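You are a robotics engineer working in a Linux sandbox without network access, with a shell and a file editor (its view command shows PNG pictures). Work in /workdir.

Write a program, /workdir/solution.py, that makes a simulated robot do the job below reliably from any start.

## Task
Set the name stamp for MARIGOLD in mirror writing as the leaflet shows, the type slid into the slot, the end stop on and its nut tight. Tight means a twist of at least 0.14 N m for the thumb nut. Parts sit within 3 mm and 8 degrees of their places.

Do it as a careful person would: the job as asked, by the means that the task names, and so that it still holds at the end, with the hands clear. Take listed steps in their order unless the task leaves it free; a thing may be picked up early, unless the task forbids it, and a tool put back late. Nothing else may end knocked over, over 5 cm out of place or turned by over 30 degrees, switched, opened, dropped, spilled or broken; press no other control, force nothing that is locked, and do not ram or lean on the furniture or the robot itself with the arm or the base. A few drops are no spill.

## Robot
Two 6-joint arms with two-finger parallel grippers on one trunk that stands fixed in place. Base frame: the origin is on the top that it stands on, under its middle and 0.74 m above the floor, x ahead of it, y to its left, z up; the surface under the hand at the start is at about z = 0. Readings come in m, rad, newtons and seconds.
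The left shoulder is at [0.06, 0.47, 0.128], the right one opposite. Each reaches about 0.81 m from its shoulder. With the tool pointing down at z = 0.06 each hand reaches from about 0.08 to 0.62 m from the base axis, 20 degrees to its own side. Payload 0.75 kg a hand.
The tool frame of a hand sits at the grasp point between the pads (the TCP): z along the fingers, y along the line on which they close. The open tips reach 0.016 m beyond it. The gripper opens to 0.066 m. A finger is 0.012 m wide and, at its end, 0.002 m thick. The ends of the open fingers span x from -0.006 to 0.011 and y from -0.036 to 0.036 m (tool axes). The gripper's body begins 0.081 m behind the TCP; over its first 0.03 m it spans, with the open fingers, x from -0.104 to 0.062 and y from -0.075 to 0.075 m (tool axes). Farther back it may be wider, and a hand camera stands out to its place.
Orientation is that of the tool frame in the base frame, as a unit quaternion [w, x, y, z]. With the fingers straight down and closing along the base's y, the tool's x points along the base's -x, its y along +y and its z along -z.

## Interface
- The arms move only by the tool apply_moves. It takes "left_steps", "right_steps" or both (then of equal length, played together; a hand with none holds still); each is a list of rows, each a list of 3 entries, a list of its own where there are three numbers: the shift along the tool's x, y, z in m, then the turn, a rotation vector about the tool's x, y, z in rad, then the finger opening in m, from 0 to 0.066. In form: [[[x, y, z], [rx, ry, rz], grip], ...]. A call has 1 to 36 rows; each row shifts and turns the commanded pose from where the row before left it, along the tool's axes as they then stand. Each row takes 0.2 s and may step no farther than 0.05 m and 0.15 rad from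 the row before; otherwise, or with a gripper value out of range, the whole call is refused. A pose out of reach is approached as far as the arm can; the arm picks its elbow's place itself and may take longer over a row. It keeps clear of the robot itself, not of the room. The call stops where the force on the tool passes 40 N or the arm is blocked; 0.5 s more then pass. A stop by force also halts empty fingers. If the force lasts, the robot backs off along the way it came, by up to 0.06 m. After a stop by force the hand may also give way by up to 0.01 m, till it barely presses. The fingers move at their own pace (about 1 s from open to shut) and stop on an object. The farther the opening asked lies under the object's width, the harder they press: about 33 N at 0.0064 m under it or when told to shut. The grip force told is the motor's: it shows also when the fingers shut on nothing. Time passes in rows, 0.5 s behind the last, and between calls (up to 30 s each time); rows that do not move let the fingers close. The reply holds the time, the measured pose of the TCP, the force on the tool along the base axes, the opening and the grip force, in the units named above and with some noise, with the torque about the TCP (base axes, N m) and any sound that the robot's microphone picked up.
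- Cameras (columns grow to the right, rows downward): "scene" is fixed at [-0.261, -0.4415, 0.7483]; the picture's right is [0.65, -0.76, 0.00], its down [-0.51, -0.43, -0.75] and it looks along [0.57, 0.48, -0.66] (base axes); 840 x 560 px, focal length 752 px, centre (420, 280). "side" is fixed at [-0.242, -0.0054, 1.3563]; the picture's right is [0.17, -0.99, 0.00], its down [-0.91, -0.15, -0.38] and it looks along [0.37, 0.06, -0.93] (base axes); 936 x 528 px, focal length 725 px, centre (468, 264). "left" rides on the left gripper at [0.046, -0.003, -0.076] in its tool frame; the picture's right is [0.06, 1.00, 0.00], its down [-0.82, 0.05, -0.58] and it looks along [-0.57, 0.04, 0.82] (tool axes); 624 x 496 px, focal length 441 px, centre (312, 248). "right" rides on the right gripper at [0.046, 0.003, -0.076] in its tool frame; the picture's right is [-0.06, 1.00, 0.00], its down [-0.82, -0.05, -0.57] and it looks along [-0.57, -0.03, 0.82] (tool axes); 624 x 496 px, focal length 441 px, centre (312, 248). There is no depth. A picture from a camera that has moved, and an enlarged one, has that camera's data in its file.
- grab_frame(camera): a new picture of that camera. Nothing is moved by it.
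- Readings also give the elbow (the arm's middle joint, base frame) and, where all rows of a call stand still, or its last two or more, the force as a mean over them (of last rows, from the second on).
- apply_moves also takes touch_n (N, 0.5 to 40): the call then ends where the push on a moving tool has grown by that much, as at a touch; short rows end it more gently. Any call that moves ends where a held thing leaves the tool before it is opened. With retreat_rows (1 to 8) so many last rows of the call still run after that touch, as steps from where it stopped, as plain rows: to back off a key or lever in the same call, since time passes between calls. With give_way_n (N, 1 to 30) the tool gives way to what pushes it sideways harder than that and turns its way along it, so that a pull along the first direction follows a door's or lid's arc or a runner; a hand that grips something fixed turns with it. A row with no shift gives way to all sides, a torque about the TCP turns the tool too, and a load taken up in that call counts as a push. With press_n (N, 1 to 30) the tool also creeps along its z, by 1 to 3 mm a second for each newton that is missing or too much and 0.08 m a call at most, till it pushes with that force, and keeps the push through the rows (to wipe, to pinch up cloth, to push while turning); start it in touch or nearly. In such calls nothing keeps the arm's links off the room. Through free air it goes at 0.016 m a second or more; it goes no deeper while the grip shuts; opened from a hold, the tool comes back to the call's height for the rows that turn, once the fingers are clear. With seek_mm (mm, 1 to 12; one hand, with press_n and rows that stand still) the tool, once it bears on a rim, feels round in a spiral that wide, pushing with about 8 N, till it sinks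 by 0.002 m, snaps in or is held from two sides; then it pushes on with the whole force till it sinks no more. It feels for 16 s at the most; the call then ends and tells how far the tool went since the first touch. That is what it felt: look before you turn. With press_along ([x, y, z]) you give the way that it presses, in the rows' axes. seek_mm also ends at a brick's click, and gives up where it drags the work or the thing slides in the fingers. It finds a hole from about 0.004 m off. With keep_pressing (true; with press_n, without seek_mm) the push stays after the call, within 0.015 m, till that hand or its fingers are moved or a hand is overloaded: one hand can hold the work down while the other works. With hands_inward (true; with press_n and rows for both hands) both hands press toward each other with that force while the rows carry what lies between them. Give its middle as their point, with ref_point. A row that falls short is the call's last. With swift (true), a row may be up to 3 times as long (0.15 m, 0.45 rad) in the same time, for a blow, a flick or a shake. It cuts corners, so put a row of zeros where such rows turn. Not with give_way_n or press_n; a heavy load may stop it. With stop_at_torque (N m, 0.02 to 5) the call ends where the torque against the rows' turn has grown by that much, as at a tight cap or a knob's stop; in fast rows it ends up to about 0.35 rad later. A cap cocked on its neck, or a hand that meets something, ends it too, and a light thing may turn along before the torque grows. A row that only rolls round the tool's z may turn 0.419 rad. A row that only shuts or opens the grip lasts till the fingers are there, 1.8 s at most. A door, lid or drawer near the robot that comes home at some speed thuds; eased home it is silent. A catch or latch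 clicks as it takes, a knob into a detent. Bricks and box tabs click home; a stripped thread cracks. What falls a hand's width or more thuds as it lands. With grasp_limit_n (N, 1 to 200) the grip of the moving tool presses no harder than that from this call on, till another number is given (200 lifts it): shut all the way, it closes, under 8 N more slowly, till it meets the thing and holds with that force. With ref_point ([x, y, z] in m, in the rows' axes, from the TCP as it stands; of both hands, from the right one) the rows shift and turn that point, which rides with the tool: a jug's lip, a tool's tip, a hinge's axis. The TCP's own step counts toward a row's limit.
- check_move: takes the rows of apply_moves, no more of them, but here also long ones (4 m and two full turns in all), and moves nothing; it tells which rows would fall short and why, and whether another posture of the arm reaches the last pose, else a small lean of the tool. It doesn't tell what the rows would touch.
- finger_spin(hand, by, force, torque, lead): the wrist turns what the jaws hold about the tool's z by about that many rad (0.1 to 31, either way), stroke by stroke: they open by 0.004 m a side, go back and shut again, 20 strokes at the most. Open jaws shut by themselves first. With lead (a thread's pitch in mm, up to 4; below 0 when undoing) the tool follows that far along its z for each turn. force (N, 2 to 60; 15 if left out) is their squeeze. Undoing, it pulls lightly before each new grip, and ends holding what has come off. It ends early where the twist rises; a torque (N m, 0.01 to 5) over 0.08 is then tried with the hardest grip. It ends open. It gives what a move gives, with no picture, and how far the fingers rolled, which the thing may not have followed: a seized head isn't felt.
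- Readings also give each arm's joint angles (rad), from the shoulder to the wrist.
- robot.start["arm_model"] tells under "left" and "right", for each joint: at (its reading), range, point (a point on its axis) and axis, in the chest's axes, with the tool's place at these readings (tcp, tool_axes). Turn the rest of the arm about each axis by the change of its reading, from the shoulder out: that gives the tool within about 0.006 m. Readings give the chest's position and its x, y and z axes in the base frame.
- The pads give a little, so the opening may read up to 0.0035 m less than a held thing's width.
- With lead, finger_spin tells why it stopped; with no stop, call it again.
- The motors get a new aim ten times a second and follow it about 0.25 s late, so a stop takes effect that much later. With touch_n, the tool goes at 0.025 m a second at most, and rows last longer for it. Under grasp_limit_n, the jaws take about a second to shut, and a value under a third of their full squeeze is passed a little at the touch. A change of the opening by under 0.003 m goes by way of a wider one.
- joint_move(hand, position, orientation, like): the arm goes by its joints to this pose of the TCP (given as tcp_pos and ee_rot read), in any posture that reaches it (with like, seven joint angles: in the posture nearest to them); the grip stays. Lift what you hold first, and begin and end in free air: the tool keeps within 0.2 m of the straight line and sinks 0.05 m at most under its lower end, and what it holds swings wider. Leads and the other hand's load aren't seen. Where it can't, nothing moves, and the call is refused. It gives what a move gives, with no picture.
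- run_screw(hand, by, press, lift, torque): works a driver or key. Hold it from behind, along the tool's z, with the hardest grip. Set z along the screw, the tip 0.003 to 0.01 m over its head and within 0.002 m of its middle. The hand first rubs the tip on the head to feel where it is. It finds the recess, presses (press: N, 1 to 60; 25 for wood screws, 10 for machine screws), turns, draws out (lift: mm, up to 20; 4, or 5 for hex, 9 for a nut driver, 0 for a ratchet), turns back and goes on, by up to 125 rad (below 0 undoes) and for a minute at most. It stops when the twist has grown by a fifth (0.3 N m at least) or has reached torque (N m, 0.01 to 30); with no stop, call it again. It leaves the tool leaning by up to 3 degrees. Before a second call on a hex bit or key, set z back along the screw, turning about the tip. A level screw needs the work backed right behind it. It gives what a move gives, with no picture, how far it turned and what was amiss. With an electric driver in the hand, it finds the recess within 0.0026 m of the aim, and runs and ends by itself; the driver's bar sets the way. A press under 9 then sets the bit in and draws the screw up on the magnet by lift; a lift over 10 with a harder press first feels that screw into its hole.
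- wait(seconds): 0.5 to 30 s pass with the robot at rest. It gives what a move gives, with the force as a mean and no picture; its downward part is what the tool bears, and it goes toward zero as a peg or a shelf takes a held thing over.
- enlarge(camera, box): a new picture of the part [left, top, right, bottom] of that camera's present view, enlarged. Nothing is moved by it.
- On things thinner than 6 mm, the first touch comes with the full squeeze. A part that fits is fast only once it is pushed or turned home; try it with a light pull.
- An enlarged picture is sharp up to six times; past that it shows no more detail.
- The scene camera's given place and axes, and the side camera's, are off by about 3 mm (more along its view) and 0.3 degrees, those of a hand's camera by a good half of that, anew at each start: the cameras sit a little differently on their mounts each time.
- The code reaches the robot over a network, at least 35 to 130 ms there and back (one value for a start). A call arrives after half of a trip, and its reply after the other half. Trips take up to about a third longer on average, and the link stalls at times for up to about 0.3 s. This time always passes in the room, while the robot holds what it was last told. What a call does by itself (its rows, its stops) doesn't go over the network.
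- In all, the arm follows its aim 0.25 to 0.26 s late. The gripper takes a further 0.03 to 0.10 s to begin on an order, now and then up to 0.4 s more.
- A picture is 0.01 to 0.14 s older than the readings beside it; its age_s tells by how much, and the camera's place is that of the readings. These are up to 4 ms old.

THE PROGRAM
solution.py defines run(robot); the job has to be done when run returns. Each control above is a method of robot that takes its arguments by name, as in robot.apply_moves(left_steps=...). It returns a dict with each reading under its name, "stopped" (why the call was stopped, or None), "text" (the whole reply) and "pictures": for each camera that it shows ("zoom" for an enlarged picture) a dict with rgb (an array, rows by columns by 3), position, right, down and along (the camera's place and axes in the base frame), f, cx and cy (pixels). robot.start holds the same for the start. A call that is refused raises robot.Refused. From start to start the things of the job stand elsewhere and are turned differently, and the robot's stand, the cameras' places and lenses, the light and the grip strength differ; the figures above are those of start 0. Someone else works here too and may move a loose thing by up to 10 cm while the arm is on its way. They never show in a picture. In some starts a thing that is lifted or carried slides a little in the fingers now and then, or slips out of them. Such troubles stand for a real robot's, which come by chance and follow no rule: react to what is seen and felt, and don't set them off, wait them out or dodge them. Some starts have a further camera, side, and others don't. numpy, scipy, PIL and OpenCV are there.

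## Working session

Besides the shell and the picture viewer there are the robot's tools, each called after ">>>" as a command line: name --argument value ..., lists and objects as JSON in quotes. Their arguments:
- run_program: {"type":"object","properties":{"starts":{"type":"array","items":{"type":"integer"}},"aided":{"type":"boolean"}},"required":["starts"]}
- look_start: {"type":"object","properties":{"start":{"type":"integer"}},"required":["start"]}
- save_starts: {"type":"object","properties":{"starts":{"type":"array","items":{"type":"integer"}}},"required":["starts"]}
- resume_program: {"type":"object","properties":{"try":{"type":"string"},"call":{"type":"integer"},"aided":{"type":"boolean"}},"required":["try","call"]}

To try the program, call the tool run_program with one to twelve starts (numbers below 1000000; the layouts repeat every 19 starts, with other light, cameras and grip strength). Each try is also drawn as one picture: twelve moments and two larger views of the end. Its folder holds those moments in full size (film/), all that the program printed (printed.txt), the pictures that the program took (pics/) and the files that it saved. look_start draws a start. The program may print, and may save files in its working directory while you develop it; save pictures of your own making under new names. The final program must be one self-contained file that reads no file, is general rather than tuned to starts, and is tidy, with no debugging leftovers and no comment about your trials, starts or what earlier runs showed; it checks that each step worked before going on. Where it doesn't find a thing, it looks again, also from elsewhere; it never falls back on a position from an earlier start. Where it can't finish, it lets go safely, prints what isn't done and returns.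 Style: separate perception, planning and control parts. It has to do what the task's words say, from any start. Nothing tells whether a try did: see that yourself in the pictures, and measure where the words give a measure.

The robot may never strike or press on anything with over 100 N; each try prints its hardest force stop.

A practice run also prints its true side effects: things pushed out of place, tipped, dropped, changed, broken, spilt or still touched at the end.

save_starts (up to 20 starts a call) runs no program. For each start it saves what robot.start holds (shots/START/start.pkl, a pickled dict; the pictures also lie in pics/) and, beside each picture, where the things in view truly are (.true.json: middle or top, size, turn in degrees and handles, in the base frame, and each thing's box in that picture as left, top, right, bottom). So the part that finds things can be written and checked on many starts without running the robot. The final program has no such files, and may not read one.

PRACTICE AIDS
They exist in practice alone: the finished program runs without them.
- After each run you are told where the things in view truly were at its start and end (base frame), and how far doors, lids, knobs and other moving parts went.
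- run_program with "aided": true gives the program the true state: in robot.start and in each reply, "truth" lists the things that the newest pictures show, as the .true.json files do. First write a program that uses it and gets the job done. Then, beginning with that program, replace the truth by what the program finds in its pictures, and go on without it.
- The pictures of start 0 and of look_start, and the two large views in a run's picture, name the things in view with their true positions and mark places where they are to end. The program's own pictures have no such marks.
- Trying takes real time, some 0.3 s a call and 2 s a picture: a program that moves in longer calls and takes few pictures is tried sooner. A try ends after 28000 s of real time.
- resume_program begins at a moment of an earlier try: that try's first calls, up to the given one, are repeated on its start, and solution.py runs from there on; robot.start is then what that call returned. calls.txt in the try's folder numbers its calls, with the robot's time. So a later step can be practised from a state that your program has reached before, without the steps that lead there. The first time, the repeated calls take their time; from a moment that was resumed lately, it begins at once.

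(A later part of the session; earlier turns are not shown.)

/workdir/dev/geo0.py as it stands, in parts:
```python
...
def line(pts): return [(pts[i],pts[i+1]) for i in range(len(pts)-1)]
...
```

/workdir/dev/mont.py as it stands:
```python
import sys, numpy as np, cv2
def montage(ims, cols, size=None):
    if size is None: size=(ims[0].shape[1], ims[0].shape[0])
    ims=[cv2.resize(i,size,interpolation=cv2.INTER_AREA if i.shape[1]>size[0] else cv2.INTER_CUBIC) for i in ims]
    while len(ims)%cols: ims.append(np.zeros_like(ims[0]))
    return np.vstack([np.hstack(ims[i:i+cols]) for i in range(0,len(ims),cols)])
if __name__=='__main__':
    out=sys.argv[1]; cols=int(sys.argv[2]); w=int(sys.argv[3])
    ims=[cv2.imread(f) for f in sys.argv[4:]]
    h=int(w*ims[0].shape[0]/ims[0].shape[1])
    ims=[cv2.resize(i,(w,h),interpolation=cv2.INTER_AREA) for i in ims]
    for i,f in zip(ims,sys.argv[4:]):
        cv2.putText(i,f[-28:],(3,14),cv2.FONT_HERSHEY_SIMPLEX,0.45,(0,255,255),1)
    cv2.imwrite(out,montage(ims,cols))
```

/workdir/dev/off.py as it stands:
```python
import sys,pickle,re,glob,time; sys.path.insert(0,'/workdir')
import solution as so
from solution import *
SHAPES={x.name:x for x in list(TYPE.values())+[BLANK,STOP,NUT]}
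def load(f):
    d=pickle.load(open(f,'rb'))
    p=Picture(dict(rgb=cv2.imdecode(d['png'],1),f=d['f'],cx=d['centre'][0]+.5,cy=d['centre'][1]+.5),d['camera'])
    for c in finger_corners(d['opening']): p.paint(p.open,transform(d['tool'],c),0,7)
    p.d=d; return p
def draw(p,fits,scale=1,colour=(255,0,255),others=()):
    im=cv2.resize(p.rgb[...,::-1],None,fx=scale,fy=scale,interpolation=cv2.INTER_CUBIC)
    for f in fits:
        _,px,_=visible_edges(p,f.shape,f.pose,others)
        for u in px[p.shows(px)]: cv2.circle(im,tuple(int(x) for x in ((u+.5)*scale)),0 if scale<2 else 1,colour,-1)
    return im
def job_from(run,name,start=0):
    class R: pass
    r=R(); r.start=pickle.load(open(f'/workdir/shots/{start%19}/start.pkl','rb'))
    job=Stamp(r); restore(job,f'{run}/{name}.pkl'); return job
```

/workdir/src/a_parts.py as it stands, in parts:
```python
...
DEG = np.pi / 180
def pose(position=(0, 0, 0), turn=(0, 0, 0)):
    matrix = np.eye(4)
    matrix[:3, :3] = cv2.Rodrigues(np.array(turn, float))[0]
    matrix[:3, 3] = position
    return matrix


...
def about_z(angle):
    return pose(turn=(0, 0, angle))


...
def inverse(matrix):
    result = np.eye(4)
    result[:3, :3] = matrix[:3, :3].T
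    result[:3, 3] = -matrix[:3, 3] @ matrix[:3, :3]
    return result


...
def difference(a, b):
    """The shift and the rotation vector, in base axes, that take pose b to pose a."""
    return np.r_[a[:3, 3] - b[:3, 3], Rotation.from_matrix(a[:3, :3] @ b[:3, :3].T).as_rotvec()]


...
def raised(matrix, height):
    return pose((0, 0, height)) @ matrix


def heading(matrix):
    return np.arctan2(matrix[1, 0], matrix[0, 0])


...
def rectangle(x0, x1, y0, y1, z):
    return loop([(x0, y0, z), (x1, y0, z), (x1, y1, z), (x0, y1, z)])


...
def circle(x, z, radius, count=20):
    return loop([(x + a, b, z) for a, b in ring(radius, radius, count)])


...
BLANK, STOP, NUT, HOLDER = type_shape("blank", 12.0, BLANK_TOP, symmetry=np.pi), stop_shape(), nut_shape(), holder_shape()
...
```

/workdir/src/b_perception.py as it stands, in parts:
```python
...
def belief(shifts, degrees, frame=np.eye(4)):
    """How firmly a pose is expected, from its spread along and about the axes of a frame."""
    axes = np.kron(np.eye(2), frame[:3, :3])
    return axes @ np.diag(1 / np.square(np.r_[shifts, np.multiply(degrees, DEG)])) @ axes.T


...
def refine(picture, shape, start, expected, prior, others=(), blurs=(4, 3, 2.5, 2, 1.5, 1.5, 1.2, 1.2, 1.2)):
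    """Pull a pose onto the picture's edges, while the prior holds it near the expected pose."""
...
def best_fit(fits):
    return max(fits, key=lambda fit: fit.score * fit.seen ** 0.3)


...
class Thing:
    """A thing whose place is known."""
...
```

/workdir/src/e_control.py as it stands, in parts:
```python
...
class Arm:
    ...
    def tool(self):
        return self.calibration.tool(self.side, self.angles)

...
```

View /workdir/tmp/m.png

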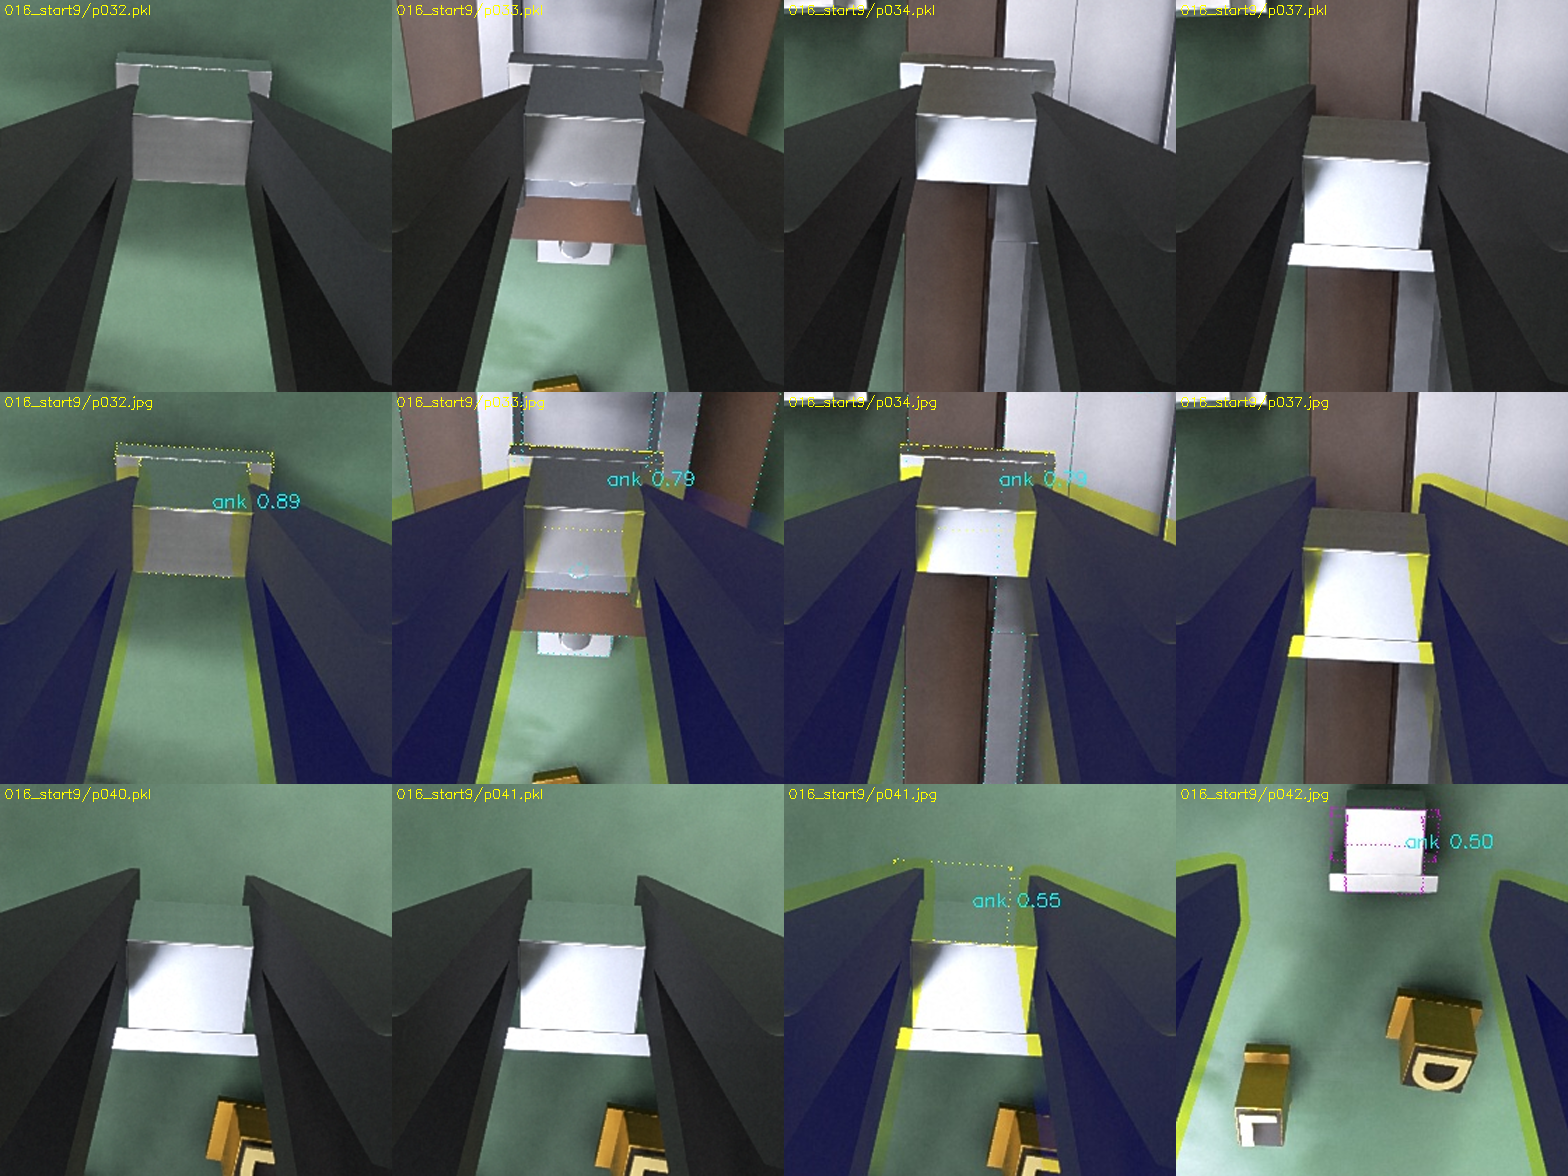

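```bash
cd /workdir && cat > dev/loadev.py <<'EOF'
import sys; sys.path.insert(0,'/workdir/dev')
from off import *
SH=dict(SHAPES,holder=HOLDER)
def sequences(pattern):
    for run in sorted(glob.glob(pattern)):
        seq=[]
        for f in sorted(glob.glob(run+'/p*.load')):
            d=pickle.load(open(f,'rb'))
            if np.allclose(d['seat'],d['anchor']) and not (seq and seq[-1][1]['shape']==d['shape'] and int(f[-8:-5])-int(seq[-1][0][-8:-5])==1):
                if seq: yield seq
                seq=[]
            seq.append((f,d))
        if seq: yield seq
def d6(d): return f"{d[:3]} {d[3:]/DEG}"
if __name__=='__main__':
  for seq in sequences(sys.argv[1]):
    shape=SH[seq[0][1]['shape']]; seat=seq[0][1]['seat']; line=[]
    for k,(f,d) in enumerate(seq):
        p=load(f[:-5]+'.pkl'); tool=p.d['tool']; others=[Thing(SH[n],x) for n,x in d['others']]
        before=tool@seat; frame=about_z(heading(tool@about_z(np.pi/2))-np.pi/2)
        if k==0:
            prior=belief((1.5,1,0.5),(1.5,0.3,1.5),frame)
            fit=best_fit(refine(p,shape,tool@pose((x,0,0))@seat,before,prior,others) for x in (-2,0,2))
            new=inverse(tool)@fit.pose
            line.append(f"{f[-17:-5]} {shape.name[-5:]} {fit.score:.2f} {difference(new,seat)[[0,1,2]]} {difference(new,seat)[4]/DEG:.1f}|"); seat=new
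        else:
            same=refine(p,shape,before,before,belief((0.2,1,0.2),(1.5,0.2,1.5),frame),others,(2,1.5,1.2,1.2,1.2))
            sunk=best_fit(refine(p,shape,raised(before,-z),before,belief((0.2,1,3),(1.5,0.3,1.5),frame),others) for z in (0,2,4,6,8))
            dz=difference(sunk.pose,before)[2]
            line.append(f"{same.score:.2f}"+(f"/{sunk.score:.2f}({dz:.1f})" if abs(dz)>0.8 else ""))
            if sunk.score>same.score+0.08 and dz<-0.8: seat=inverse(tool)@sunk.pose; line[-1]+='*'
    print(' '.join(line))
EOF
time python3 dev/loadev.py 'runs/016_start*' | cut -c1-190
```

```text
_start0/p032 blank 0.82 [ 0.1 -0.2 -0.4] -0.1| 0.76 0.74 0.76
_start0/p041 ter D 0.91 [ 1.7 -0.4 -0.7] 0.3| 0.90 0.88 0.94
_start0/p050 ter L 0.88 [-1.2 -0.3 -0.2] 0.2| 0.75/0.77(-1.5) 0.70/0.78(-1.7) 0.72/0.77(-1.9)
_start0/p063 ter O 0.93 [ 0.1 -0.2 -1.2] 0.2| 0.86 0.88 0.94
_start0/p076 ter G 0.88 [-0.6 -0.4 -0.5] 0.0| 0.90 0.88 0.89 0.94
_start0/p086 ter I 0.96 [-0.8 -0.1 -0.4] 0.1| 0.89 0.90 0.98
_start0/p095 ter R 0.89 [-0.1 -0.1 -0. ] 0.2| 0.79 0.87/0.88(1.0) 0.82/0.83(0.8)
_start0/p106 ter A 0.94 [ 0.3 -0.2 -0.5] 0.1| 0.47/0.91(-2.7)* 0.87 0.94
_start0/p115 ter M 0.90 [ 0.4 -0.3 -1.5] 0.3| 0.41/0.87(-4.1)* 0.89 0.84 0.88 0.88
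_start0/p130 blank 0.76 [-0.4 -0.2 -0.1] 0.1| 0.85 0.84 0.93
_start0/p139  stop 0.88 [-1.1 -0.6 -1. ] -0.3| 0.52/0.59(-1.2) 0.39/0.53(-7.7)* 0.57/0.57(0.8) 0.42 0.47/0.51(-0.8)
_start0/p149 b nut 0.78 [-0.8 -0.4  0.5] -0.0| 0.83
_start0/p154 b nut 0.96 [-0.5  0.1 -0. ] 0.0| 0.86 0.83 0.82
start11/p032 blank 0.83 [ 0.2  0.1 -0.2] 0.1| 0.81 0.83 0.88
start11/p041 ter D 0.87 [ 0.3  0.1 -0.4] 0.2| 0.84 0.85 0.86
start11/p050 ter L 0.88 [1.  0.2 0.1] 0.1| 0.82 0.84 0.85
start11/p059 ter O 0.83 [ 0.2  0.2 -0.4] 0.1| 0.83 0.86 0.91
start11/p068 ter G 0.84 [-0.6  0.1 -0.6] 0.2| 0.88 0.84 0.88 0.87 0.90
start11/p079 ter I 0.87 [-0.1  0.2 -0. ] 0.0| 0.85 0.86 0.87
start11/p088 ter R 0.89 [-0.8  0.1 -0.8] 0.2| 0.87 0.89 0.89
start11/p097 ter A 0.93 [-1.1  0.2 -0.5] 0.1| 0.89 0.88 0.90 0.93
start11/p107 ter M 0.86 [ 0.   0.1 -0.2] 0.2| 0.83 0.86 0.92
start11/p116 blank 0.71 [ 0.1  0.1 -0.1] 0.1| 0.83 0.83 0.88
start11/p125  stop 0.81 [-0.5 -0.  -1. ] -0.2| 0.83 0.87 0.82 0.83 0.81
start11/p135 b nut 0.81 [-0.5  0.1 -0.4] -0.0| 0.76 0.29/0.60(-5.7)* 0.63 0.68/0.76(-1.1)*
start12/p032 blank 0.88 [-0.1 -0.  -0.2] 0.0| 0.96 0.93 0.89
start12/p041 ter D 0.89 [-0.4  0.  -0.2] 0.1| 0.90 0.90 0.93
start12/p050 ter L 0.82 [-0.8  0.1 -0.5] -0.0| 0.66 0.69 0.64 0.82
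start12/p060 ter O 0.92 [ 0.5  0.1 -0.2] 0.1| 0.89 0.88 0.64/0.88(-1.8)* 0.89 0.93
start12/p071 ter G 0.90 [ 0.   0.1 -0.2] 0.1| 0.88/0.87(0.9) 0.89 0.87
start12/p084 ter I 0.95 [ 0.   0.2 -0. ] 0.0| 0.87
start12/p089 ter I 0.91 [ 0.7 -0.1 -0.7] 0.2| 0.92 0.89 0.95
start12/p098 ter R 0.78 [ 0.3  0.3 -0.5] -0.0| 0.70/0.74(1.3) 0.68/0.70(1.0) 0.74/0.73(0.9)
start12/p111 ter A 0.92 [-0.2  0.1 -0.2] -0.0| 0.75/0.88(-2.1)*
start12/p116 ter A 0.91 [ 0.1  0.  -0.1] 0.0| 0.90 0.89 0.95
start12/p125 ter M 0.90 [ 0.1  0.  -0.2] 0.1| 0.92 0.90 0.90 0.94
start12/p140 blank 0.85 [ 0.8 -0.2 -0.2] 0.1| 0.40/0.84(-2.2)*
start12/p145 blank 0.80 [ 0.   0.1 -0.2] 0.0| 0.91 0.91 0.87 0.90
start12/p155  stop 0.89 [-0.1 -0.1  0.1] -0.1| 0.83 0.79 0.82 0.77
start12/p164 b nut 0.94 [-0.6  0.1  0.2] 0.0| 0.84 0.85 0.78 0.77 0.75/0.92(-1.5)*
_start2/p032 blank 0.82 [ 0.3 -0.  -0.2] 0.1| 0.86 0.86 0.87 0.77
_start2/p044 ter D 0.89 [2.1 0.1 1.2] -0.0| 0.88 0.88 0.83
_start2/p053 ter L 0.94 [ 1.3  0.1 -0.2] 0.2| 0.88 0.89 0.84
_start2/p062 ter O 0.90 [ 1.5 -0.1 -0. ] 0.1| 0.76 0.75 0.80
_start2/p071 ter G 0.93 [-0.3 -0.  -0.3] 0.1| 0.90 0.90 0.93
_start2/p080 ter I 0.94 [-0.4 -0.  -0.2] 0.0| 0.40/0.85(-2.2)* 0.87 0.84 0.84 0.91
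_start2/p091 ter R 0.91 [-0.5  0.2 -0.7] 0.1| 0.92 0.93 0.94
_start2/p100 ter A 0.92 [-0.3 -0.  -0.5] 0.1| 0.92 0.91 0.93
_start2/p109 ter M 0.91 [-0.3  0.2 -0.6] 0.1| 0.86 0.89 0.91
_start2/p118 blank 0.88 [ 0.6 -0.3  0.3] 0.0| 0.80 0.76 0.75 0.78
_start2/p128  stop 0.88 [-0.6 -0.  -0.5] -0.1| 0.78 0.86 0.87 0.85
_start2/p137 b nut 0.92 [-0.3 -0.2 -0.3] -0.0| 0.85 0.88 0.87 0.87
_start3/p032 blank 0.92 [-0.3  0.1 -0. ] 0.0| 0.79 0.79 0.78 0.93
_start3/p042 ter D 0.93 [ 0.3 -0.2 -0.5] 0.3| 0.97 0.95 0.95 0.94 0.93
_start3/p057 ter L 0.94 [-0.7  0.1 -0. ] 0.1| 0.69/0.75(-1.5) 0.71/0.78(-1.4) 0.71/0.79(-1.4)* 0.81 0.80
_start3/p072 ter O 0.88 [-1.7 -0.  -1. ] -0.1| 0.92 0.92 0.95
_start3/p081 ter G 0.86 [ 0.1  0.  -0.1] -0.2| 0.93 0.94 0.93 0.94
_start3/p091 ter I 0.89 [-0.7 -0.1 -0.7] 0.3| 0.69/0.91(-2.3)* 0.90 0.89 0.92 0.92
_start3/p102 ter R 0.92 [ 0.   0.1 -0.2] 0.1| 0.91 0.90 0.90
_start3/p111 ter A 0.94 [-0.4 -0.1 -0.3] 0.0| 0.90 0.91 0.89 0.95
_start3/p121 ter M 0.86 [ 1.2  0.1 -0.1] 0.1| 0.75/0.85(-1.7)* 0.86 0.92
_start3/p130 blank 0.92 [ 0.3 -0.1 -0.1] 0.0| 0.82
_start3/p135 blank 0.76 [ 0.1 -0.  -0.4] 0.1| 0.87 0.84 0.88
_start3/p144  stop 0.85 [-0.8  0.1  0.2] -0.3| 0.49 0.51 0.53 0.45 0.56/0.65(-2.5)*
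_start3/p154 b nut 0.89 [ 0.6 -0.1  0.2] 0.0| 0.79
_start3/p159 b nut 0.86 [-0.6  0.   0.2] -0.0| 0.83/0.90(-0.8) 0.78/0.86(-0.9) 0.53/0.62(-1.7)* 0.35/0.47(-10.9)* 0.51/0.54(-2.8)
_start4/p032 blank 0.92 [-0.4 -0.1 -0.2] 0.1| 0.75/0.83(-1.2)* 0.81 0.83 0.78
_start4/p042 ter D 0.92 [ 0.1 -0.  -0.4] 0.2| 0.88 0.91 0.95
_start4/p051 ter L 0.80 [-0.6 -0.1 -0.1] 0.1| 0.90 0.92 0.91
_start4/p060 ter O 0.89 [-0.7 -0.  -0.8] 0.0| 0.75 0.74 0.75 0.77
_start4/p074 ter G 0.90 [ 0.3 -0.1 -0.1] 0.1| 0.88 0.88 0.88 0.90
_start4/p084 ter I 0.94 [ 0.5  0.3 -0.2] 0.0| 0.88 0.86 0.88 0.89
_start4/p098 ter R 0.90 [-0.1 -0.1  0. ] 0.0| 0.88 0.86 0.91
_start4/p107 ter A 0.91 [ 0.5 -0.1 -0.3] 0.1|
_start5/p032 blank 0.90 [ 0.3  0.2 -0.3] 0.1| 0.91 0.85 0.82
_start5/p041 ter D 0.90 [-0.1  0.2  0.5] -0.2| 0.88 0.90 0.89 0.87
_start5/p051 ter L 0.93 [-0.2  0.3  0.1] 0.1| 0.86 0.81 0.85 0.87 0.96
_start5/p062 ter O 0.93 [ 0.3  0.3 -1.1] 0.1| 0.88 0.89 0.92
_start7/p032 blank 0.88 [-0.  -0.  -0.2] 0.1| 0.81 0.81 0.83 0.81
_start7/p042 ter D 0.87 [-0.2 -0.1  0.1] -0.1| 0.90 0.92 0.90 0.91 0.91
_start7/p053 ter L 0.89 [-1.4  0.1 -0.6] 0.1| 0.85 0.86 0.87
_start7/p066 ter O 0.91 [ 0.2  0.1 -1. ] 0.2| 0.88 0.90 0.94
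_start7/p079 ter G 0.92 [-1.7  0.2 -0.6] 0.2| 0.87 0.87 0.91
_start7/p092 ter I 0.86 [-0.4 -0.1 -1. ] 0.4| 0.88 0.87 0.87 0.94
_start7/p106 ter R 0.83 [-0.2 -0.1 -0.4] 0.1| 0.85 0.85 0.88
_start7/p115 ter A 0.94 [ 0.2 -0.  -0.3] 0.1| 0.89 0.87 0.92
_start7/p124 ter M 0.90 [-0.3  0.1 -0.4] 0.2| 0.88 0.89 0.90 0.84
_start7/p134 blank 0.81 [ 0.4 -0.2 -0.6] 0.1| 0.88 0.72 0.94
_start7/p143  stop 0.86 [ 0.1  0.2 -0.2] 0.1| 0.82 0.85 0.81 0.78
_start7/p152 b nut 0.80 [-1.1 -0.  -0.7] -0.0| 0.93 0.30/0.62(-5.8)* 0.56 0.65/0.75(2.4) 0.69
_start8/p032 blank 0.88 [-0.1 -0.1 -0.1] 0.1| 0.74 0.73 0.70
_start8/p049 ter D 0.86 [-0.9 -0.  -1.2] 0.1| 0.82 0.81 0.82 0.82 0.81 0.82 0.80 0.79
_start8/p067 ter L 0.82 [-0.6 -0.1  0.1] 0.0| 0.87 0.86 0.92
_start8/p080 ter O 0.93 [-0.4  0.2 -0.2] -0.0| 0.92 0.96 0.96
_start8/p089 ter G 0.86 [ 0.1 -0.1 -0.4] 0.2| 0.82 0.84 0.82
_start8/p102 ter I 0.93 [ 0.   0.4 -0.1] 0.1| 0.89 0.91 0.93 0.91 0.95
_start8/p117 ter R 0.93 [-0.5  0.3 -0.1] -0.1| 0.92 0.91 0.91 0.93
_start8/p127 ter A 0.93 [ 0.1  0.1 -0.4] 0.2| 0.90 0.89 0.92 0.98
_start8/p137 ter M 0.90 [ 0.1 -0.1 -0.2] 0.1| 0.83 0.83 0.86 0.87
_start8/p147 blank 0.88 [ 0.4  0.2 -0.3] 0.0| 0.79 0.74 0.73 0.73
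_start8/p157  stop 0.86 [-0.3  0.6 -0.2] -0.0| 0.81 0.87 0.77 0.56/0.75(2.2) 0.56/0.75(2.0) 0.59/0.77(2.1) 0.59/0.72(2.5) 0.55/0.72(2.4)
_start8/p170 b nut 0.90 [-0.4 -0.2 -0.1] 0.0| 0.83
_start8/p175 b nut 0.90 [ 0.4  0.3 -0.1] 0.0| 0.90 0.86 0.83 0.86 0.74/0.73(1.0)
_start9/p032 blank 0.90 [-0.7 -0.  -0.4] 0.1| 0.80 0.77 0.82 0.81 0.23/0.27(-1.6) 0.09/0.10(0.8) 0.10 0.10 0.08
_start9/p046 blank 0.89 [-0.3  0.1 -0.4] 0.1| 0.87 0.90 0.92 0.91
_start9/p056 ter D 0.91 [-0.8  0.2 -0.5] 0.1| 0.90 0.89 0.88 0.90
_start9/p066 ter L 0.91 [-0.5  0.  -0.4] 0.2| 0.89 0.86 0.87 0.91
_start9/p076 ter O 0.86 [-0.3 -0.  -1. ] 0.1| 0.91 0.91 0.94
_start9/p089 ter G 0.92 [-0.6  0.1 -0.5] 0.0| 0.83 0.86 0.86
_start9/p098 ter I 0.93 [-0.7 -0.1 -0.6] 0.1| 0.89 0.87 0.87 0.94
_start9/p112 ter R 0.87 [ 0.1  0.  -0.2] 0.1| 0.83 0.85 0.85 0.85 0.86
_start9/p123 ter A 0.94 [-0.2 -0.1  0.1] -0.0| 0.87 0.87 0.89
_start9/p132 ter M 0.92 [-0.1  0.   0.4] 0.1| 0.86 0.85 0.87 0.84 0.77
real	0m32.502s
user	0m31.534s
sys	0m1.008s
```

```bash
cd /workdir && python3 dev/mont.py tmp/m.png 4 400 runs/016_start5/p0{09,10,11,12,13,14}.jpg runs/016_start12/p0{09,10,11,12,13,14}.jpg; python3 - <<'EOF'
import json,glob,numpy as np
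P={}
for s in range(19):
    for f in glob.glob(f'/workdir/shots/{s}/pics/*.true.json')+glob.glob(f'/workdir/shots/{s}/*.true.json'):
        d=json.load(open(f)); d=d if isinstance(d,list) else d.get('things',d)
        for t in d:
            if any(k in t['name'] for k in('letter','blank','end stop','thumb')): P[(s,t['name'],tuple(np.round(t['middle'][:2],2)))]=t['middle']
A=np.array([v for k,v in P.items() if ' e type' not in k[1] and ' n type' not in k[1]])*1000
print(len(A),A.min(0),A.max(0))
import cv2
im=np.full((700,1100,3),255,np.uint8)
for x,y,_ in A: cv2.circle(im,(int(550-y),int(600-x)),4,(0,0,200),-1)
for s in (1,-1):
  for x,y in ((430, 90), (380, 270), (230, 260), (100, 230), (110, 70), (240, 80)): cv2.circle(im,(550-s*y,600-x),7,(200,0,0),2)
for v in range(-500,501,100): cv2.line(im,(550-v,0),(550-v,700),(200,200,200)); cv2.line(im,(0,600-v),(1100,600-v),(200,200,200))
cv2.imwrite('/workdir/tmp/m2.png',im)
EOF
```

```text
Traceback (most recent call last):
  File "<stdin>", line 7, in <module>
KeyError: 'middle'
```

View /workdir/tmp/m.png

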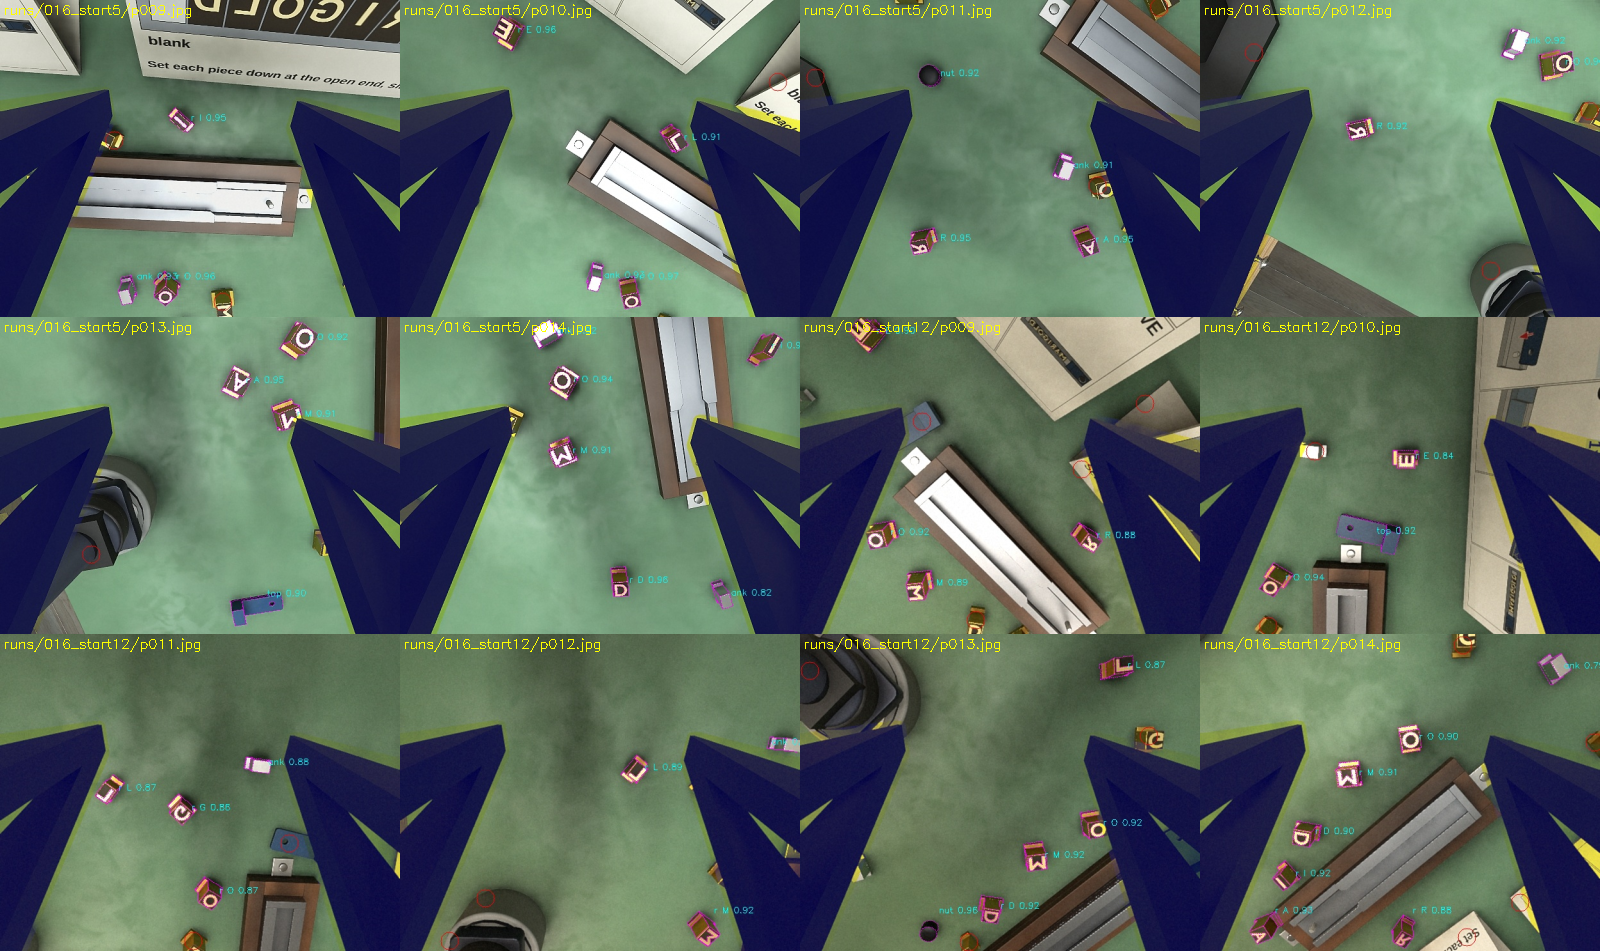

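View /workdir/tmp/m2.png

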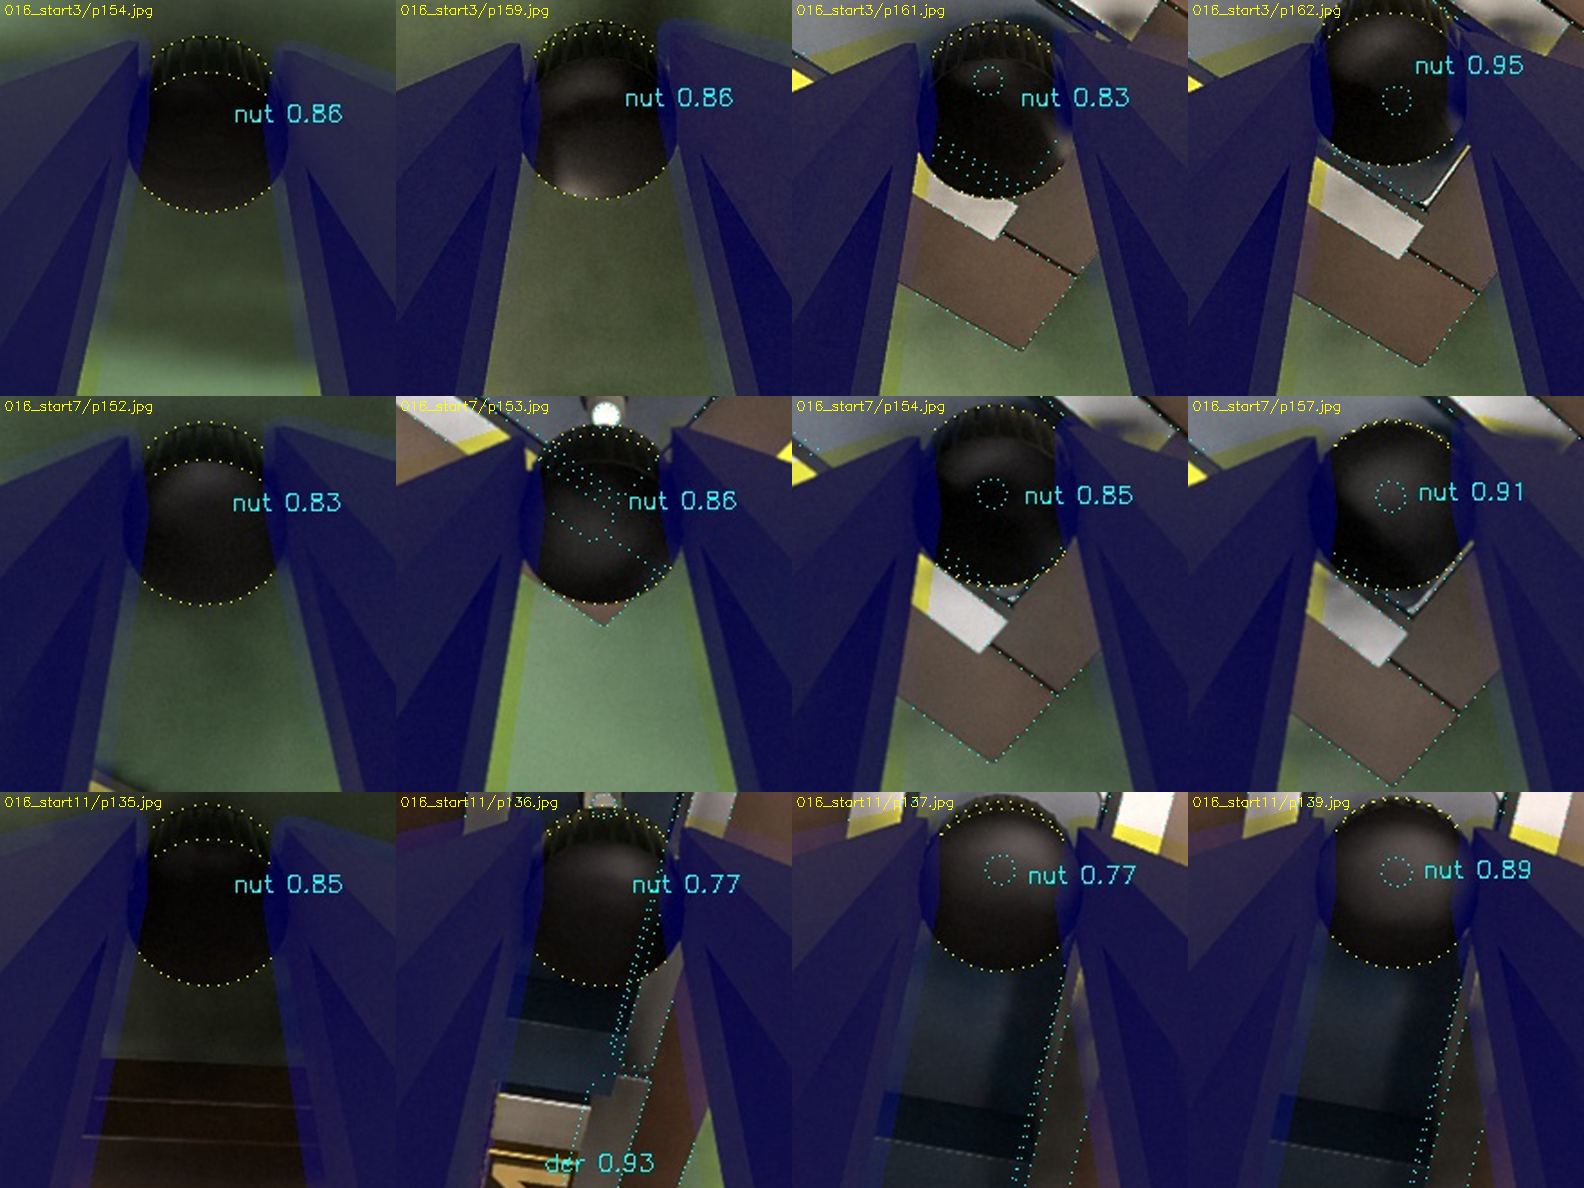

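```bash
cd /workdir && python3 - <<'EOF'
import json,glob,numpy as np,pickle,cv2
P={}
for s in range(19):
    for f in glob.glob(f'/workdir/shots/{s}/pics/*.true.json')+glob.glob(f'/workdir/shots/{s}/*.true.json'):
        d=json.load(open(f)); d=d if isinstance(d,list) else d.get('things',d)
        for t in d:
            m=t.get('middle') or t.get('top')
            if m and any(k in t['name'] for k in('letter','blank','end stop','thumb')): P[(s,t['name'],tuple(np.round(m[:2],2)))]=m
A=np.array([v for k,v in P.items() if ' e type' not in k[1] and ' n type' not in k[1]])*1000
print(len(A),A.min(0),A.max(0))
cov=np.mean([pickle.load(open(f,'rb'))['close'] for f in glob.glob('/workdir/runs/016_start*/state.pkl')],0)
im=np.full((760,1100,3),255,np.uint8)
for i in range(cov.shape[0]):
    for j in range(cov.shape[1]):
        x,y=-80+5*i,-480+5*j; c=int(255-120*cov[i,j]); cv2.rectangle(im,(550-y-2,660-x-2),(550-y+2,660-x+2),(c,255,c),-1)
for x,y,_ in A: cv2.circle(im,(int(550-y),int(660-x)),4,(0,0,200),-1)
for s in (1,-1):
  for x,y in ((430, 90), (380, 270), (230, 260), (100, 230), (110, 70), (240, 80)): cv2.circle(im,(550-s*y,660-x),7,(200,0,0),2)
for v in range(-500,601,100): cv2.line(im,(550-v,0),(550-v,760),(170,170,170)); cv2.line(im,(0,660-v),(1100,660-v),(170,170,170)); cv2.putText(im,str(v),(550-v,750),0,.4,0); cv2.putText(im,str(v),(0,660-v),0,.4,0)
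cv2.imwrite('/workdir/tmp/m3.png',im)
EOF
```

```text
Traceback (most recent call last):
  File "<stdin>", line 10, in <module>
ValueError: zero-size array to reduction operation minimum which has no identity
```

View /workdir/tmp/m3.png

```text
The path /workdir/tmp/m3.png does not exist. Please provide a valid path.
```

```bash
cd /workdir && ls shots/0 shots/0/pics && head -c 700 shots/0/pics/*scene*.true.json
```

```text
shots/0:
pics
start.pkl

shots/0/pics:
000_left.json
000_left.png
000_left.true.json
000_right.json
000_right.png
000_right.true.json
000_scene.json
000_scene.png
000_scene.true.json
000_side.json
000_side.png
000_side.true.json
{"time_s": 0.0, "things": [{"name": "blank spacer", "centre": [0.176, -0.006, 0.011], "size": [0.012, 0.026, 0.021], "yaw": -104.0, "tilt": 0, "foot_top_z": [0.0, 0.021], "box": [370, 384, 392, 407]}, {"name": "letter d type", "centre": [0.152, -0.106, 0.013], "size": [0.017, 0.026, 0.026], "yaw": -126.0, "tilt": 0, "foot_top_z": [0.0, 0.026], "box": [417, 435, 442, 462]}, {"name": "letter l type", "centre": [0.251, 0.119, 0.013], "size": [0.014, 0.026, 0.026], "yaw": -24.0, "tilt": 0, "foot_top_z": [0.0, 0.026], "box": [343, 305, 359, 330]}, {"name": "letter o type", "centre": [0.259, -0.099, 0.013], "size": [0.019, 0.026, 0.026], "yaw": 166.0, "tilt": 0, "foot_top_z": [0.0, 0.026], "box": 
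```

```bash
cd /workdir && cat > tmp/cov.py <<'EOF'
import json,glob,numpy as np,pickle,cv2,sys
P={}
for s in range(19):
    for f in glob.glob(f'/workdir/shots/{s}/pics/*.true.json'):
        for t in json.load(open(f))['things']:
            m=t.get('centre')
            if m and any(k in t['name'] for k in('letter','blank','end stop','thumb')): P[(s,t['name'],tuple(np.round(m[:2],2)))]=m
A=np.array([v for k,v in P.items() if ' e type' not in k[1] and ' n type' not in k[1]])*1000
print(len(A),A.min(0),A.max(0))
cov=np.mean([pickle.load(open(f,'rb'))['close'] for f in glob.glob(sys.argv[1]+'/state.pkl')],0)
im=np.full((760,1100,3),255,np.uint8)
for i in range(cov.shape[0]):
    for j in range(cov.shape[1]):
        x,y=-80+5*i,-480+5*j; c=int(255-120*cov[i,j]); cv2.rectangle(im,(550-y-2,660-x-2),(550-y+2,660-x+2),(c,255,c),-1)
for x,y,_ in A: cv2.circle(im,(int(550-y),int(660-x)),4,(0,0,200),-1)
for s in (1,-1):
  for x,y in ((430, 90), (380, 270), (230, 260), (100, 230), (110, 70), (240, 80)): cv2.circle(im,(550-s*y,660-x),7,(200,0,0),2)
for v in range(-500,601,100): cv2.line(im,(550-v,0),(550-v,760),(170,170,170)); cv2.line(im,(0,660-v),(1100,660-v),(170,170,170)); cv2.putText(im,str(v),(550-v,750),0,.4,0); cv2.putText(im,str(v),(0,660-v),0,.4,0)
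cv2.imwrite('/workdir/tmp/m3.png',im)
EOF
python3 tmp/cov.py 'runs/016_start*'
```

```text
228 [  17. -331.    7.] [490. 436.  13.]
```

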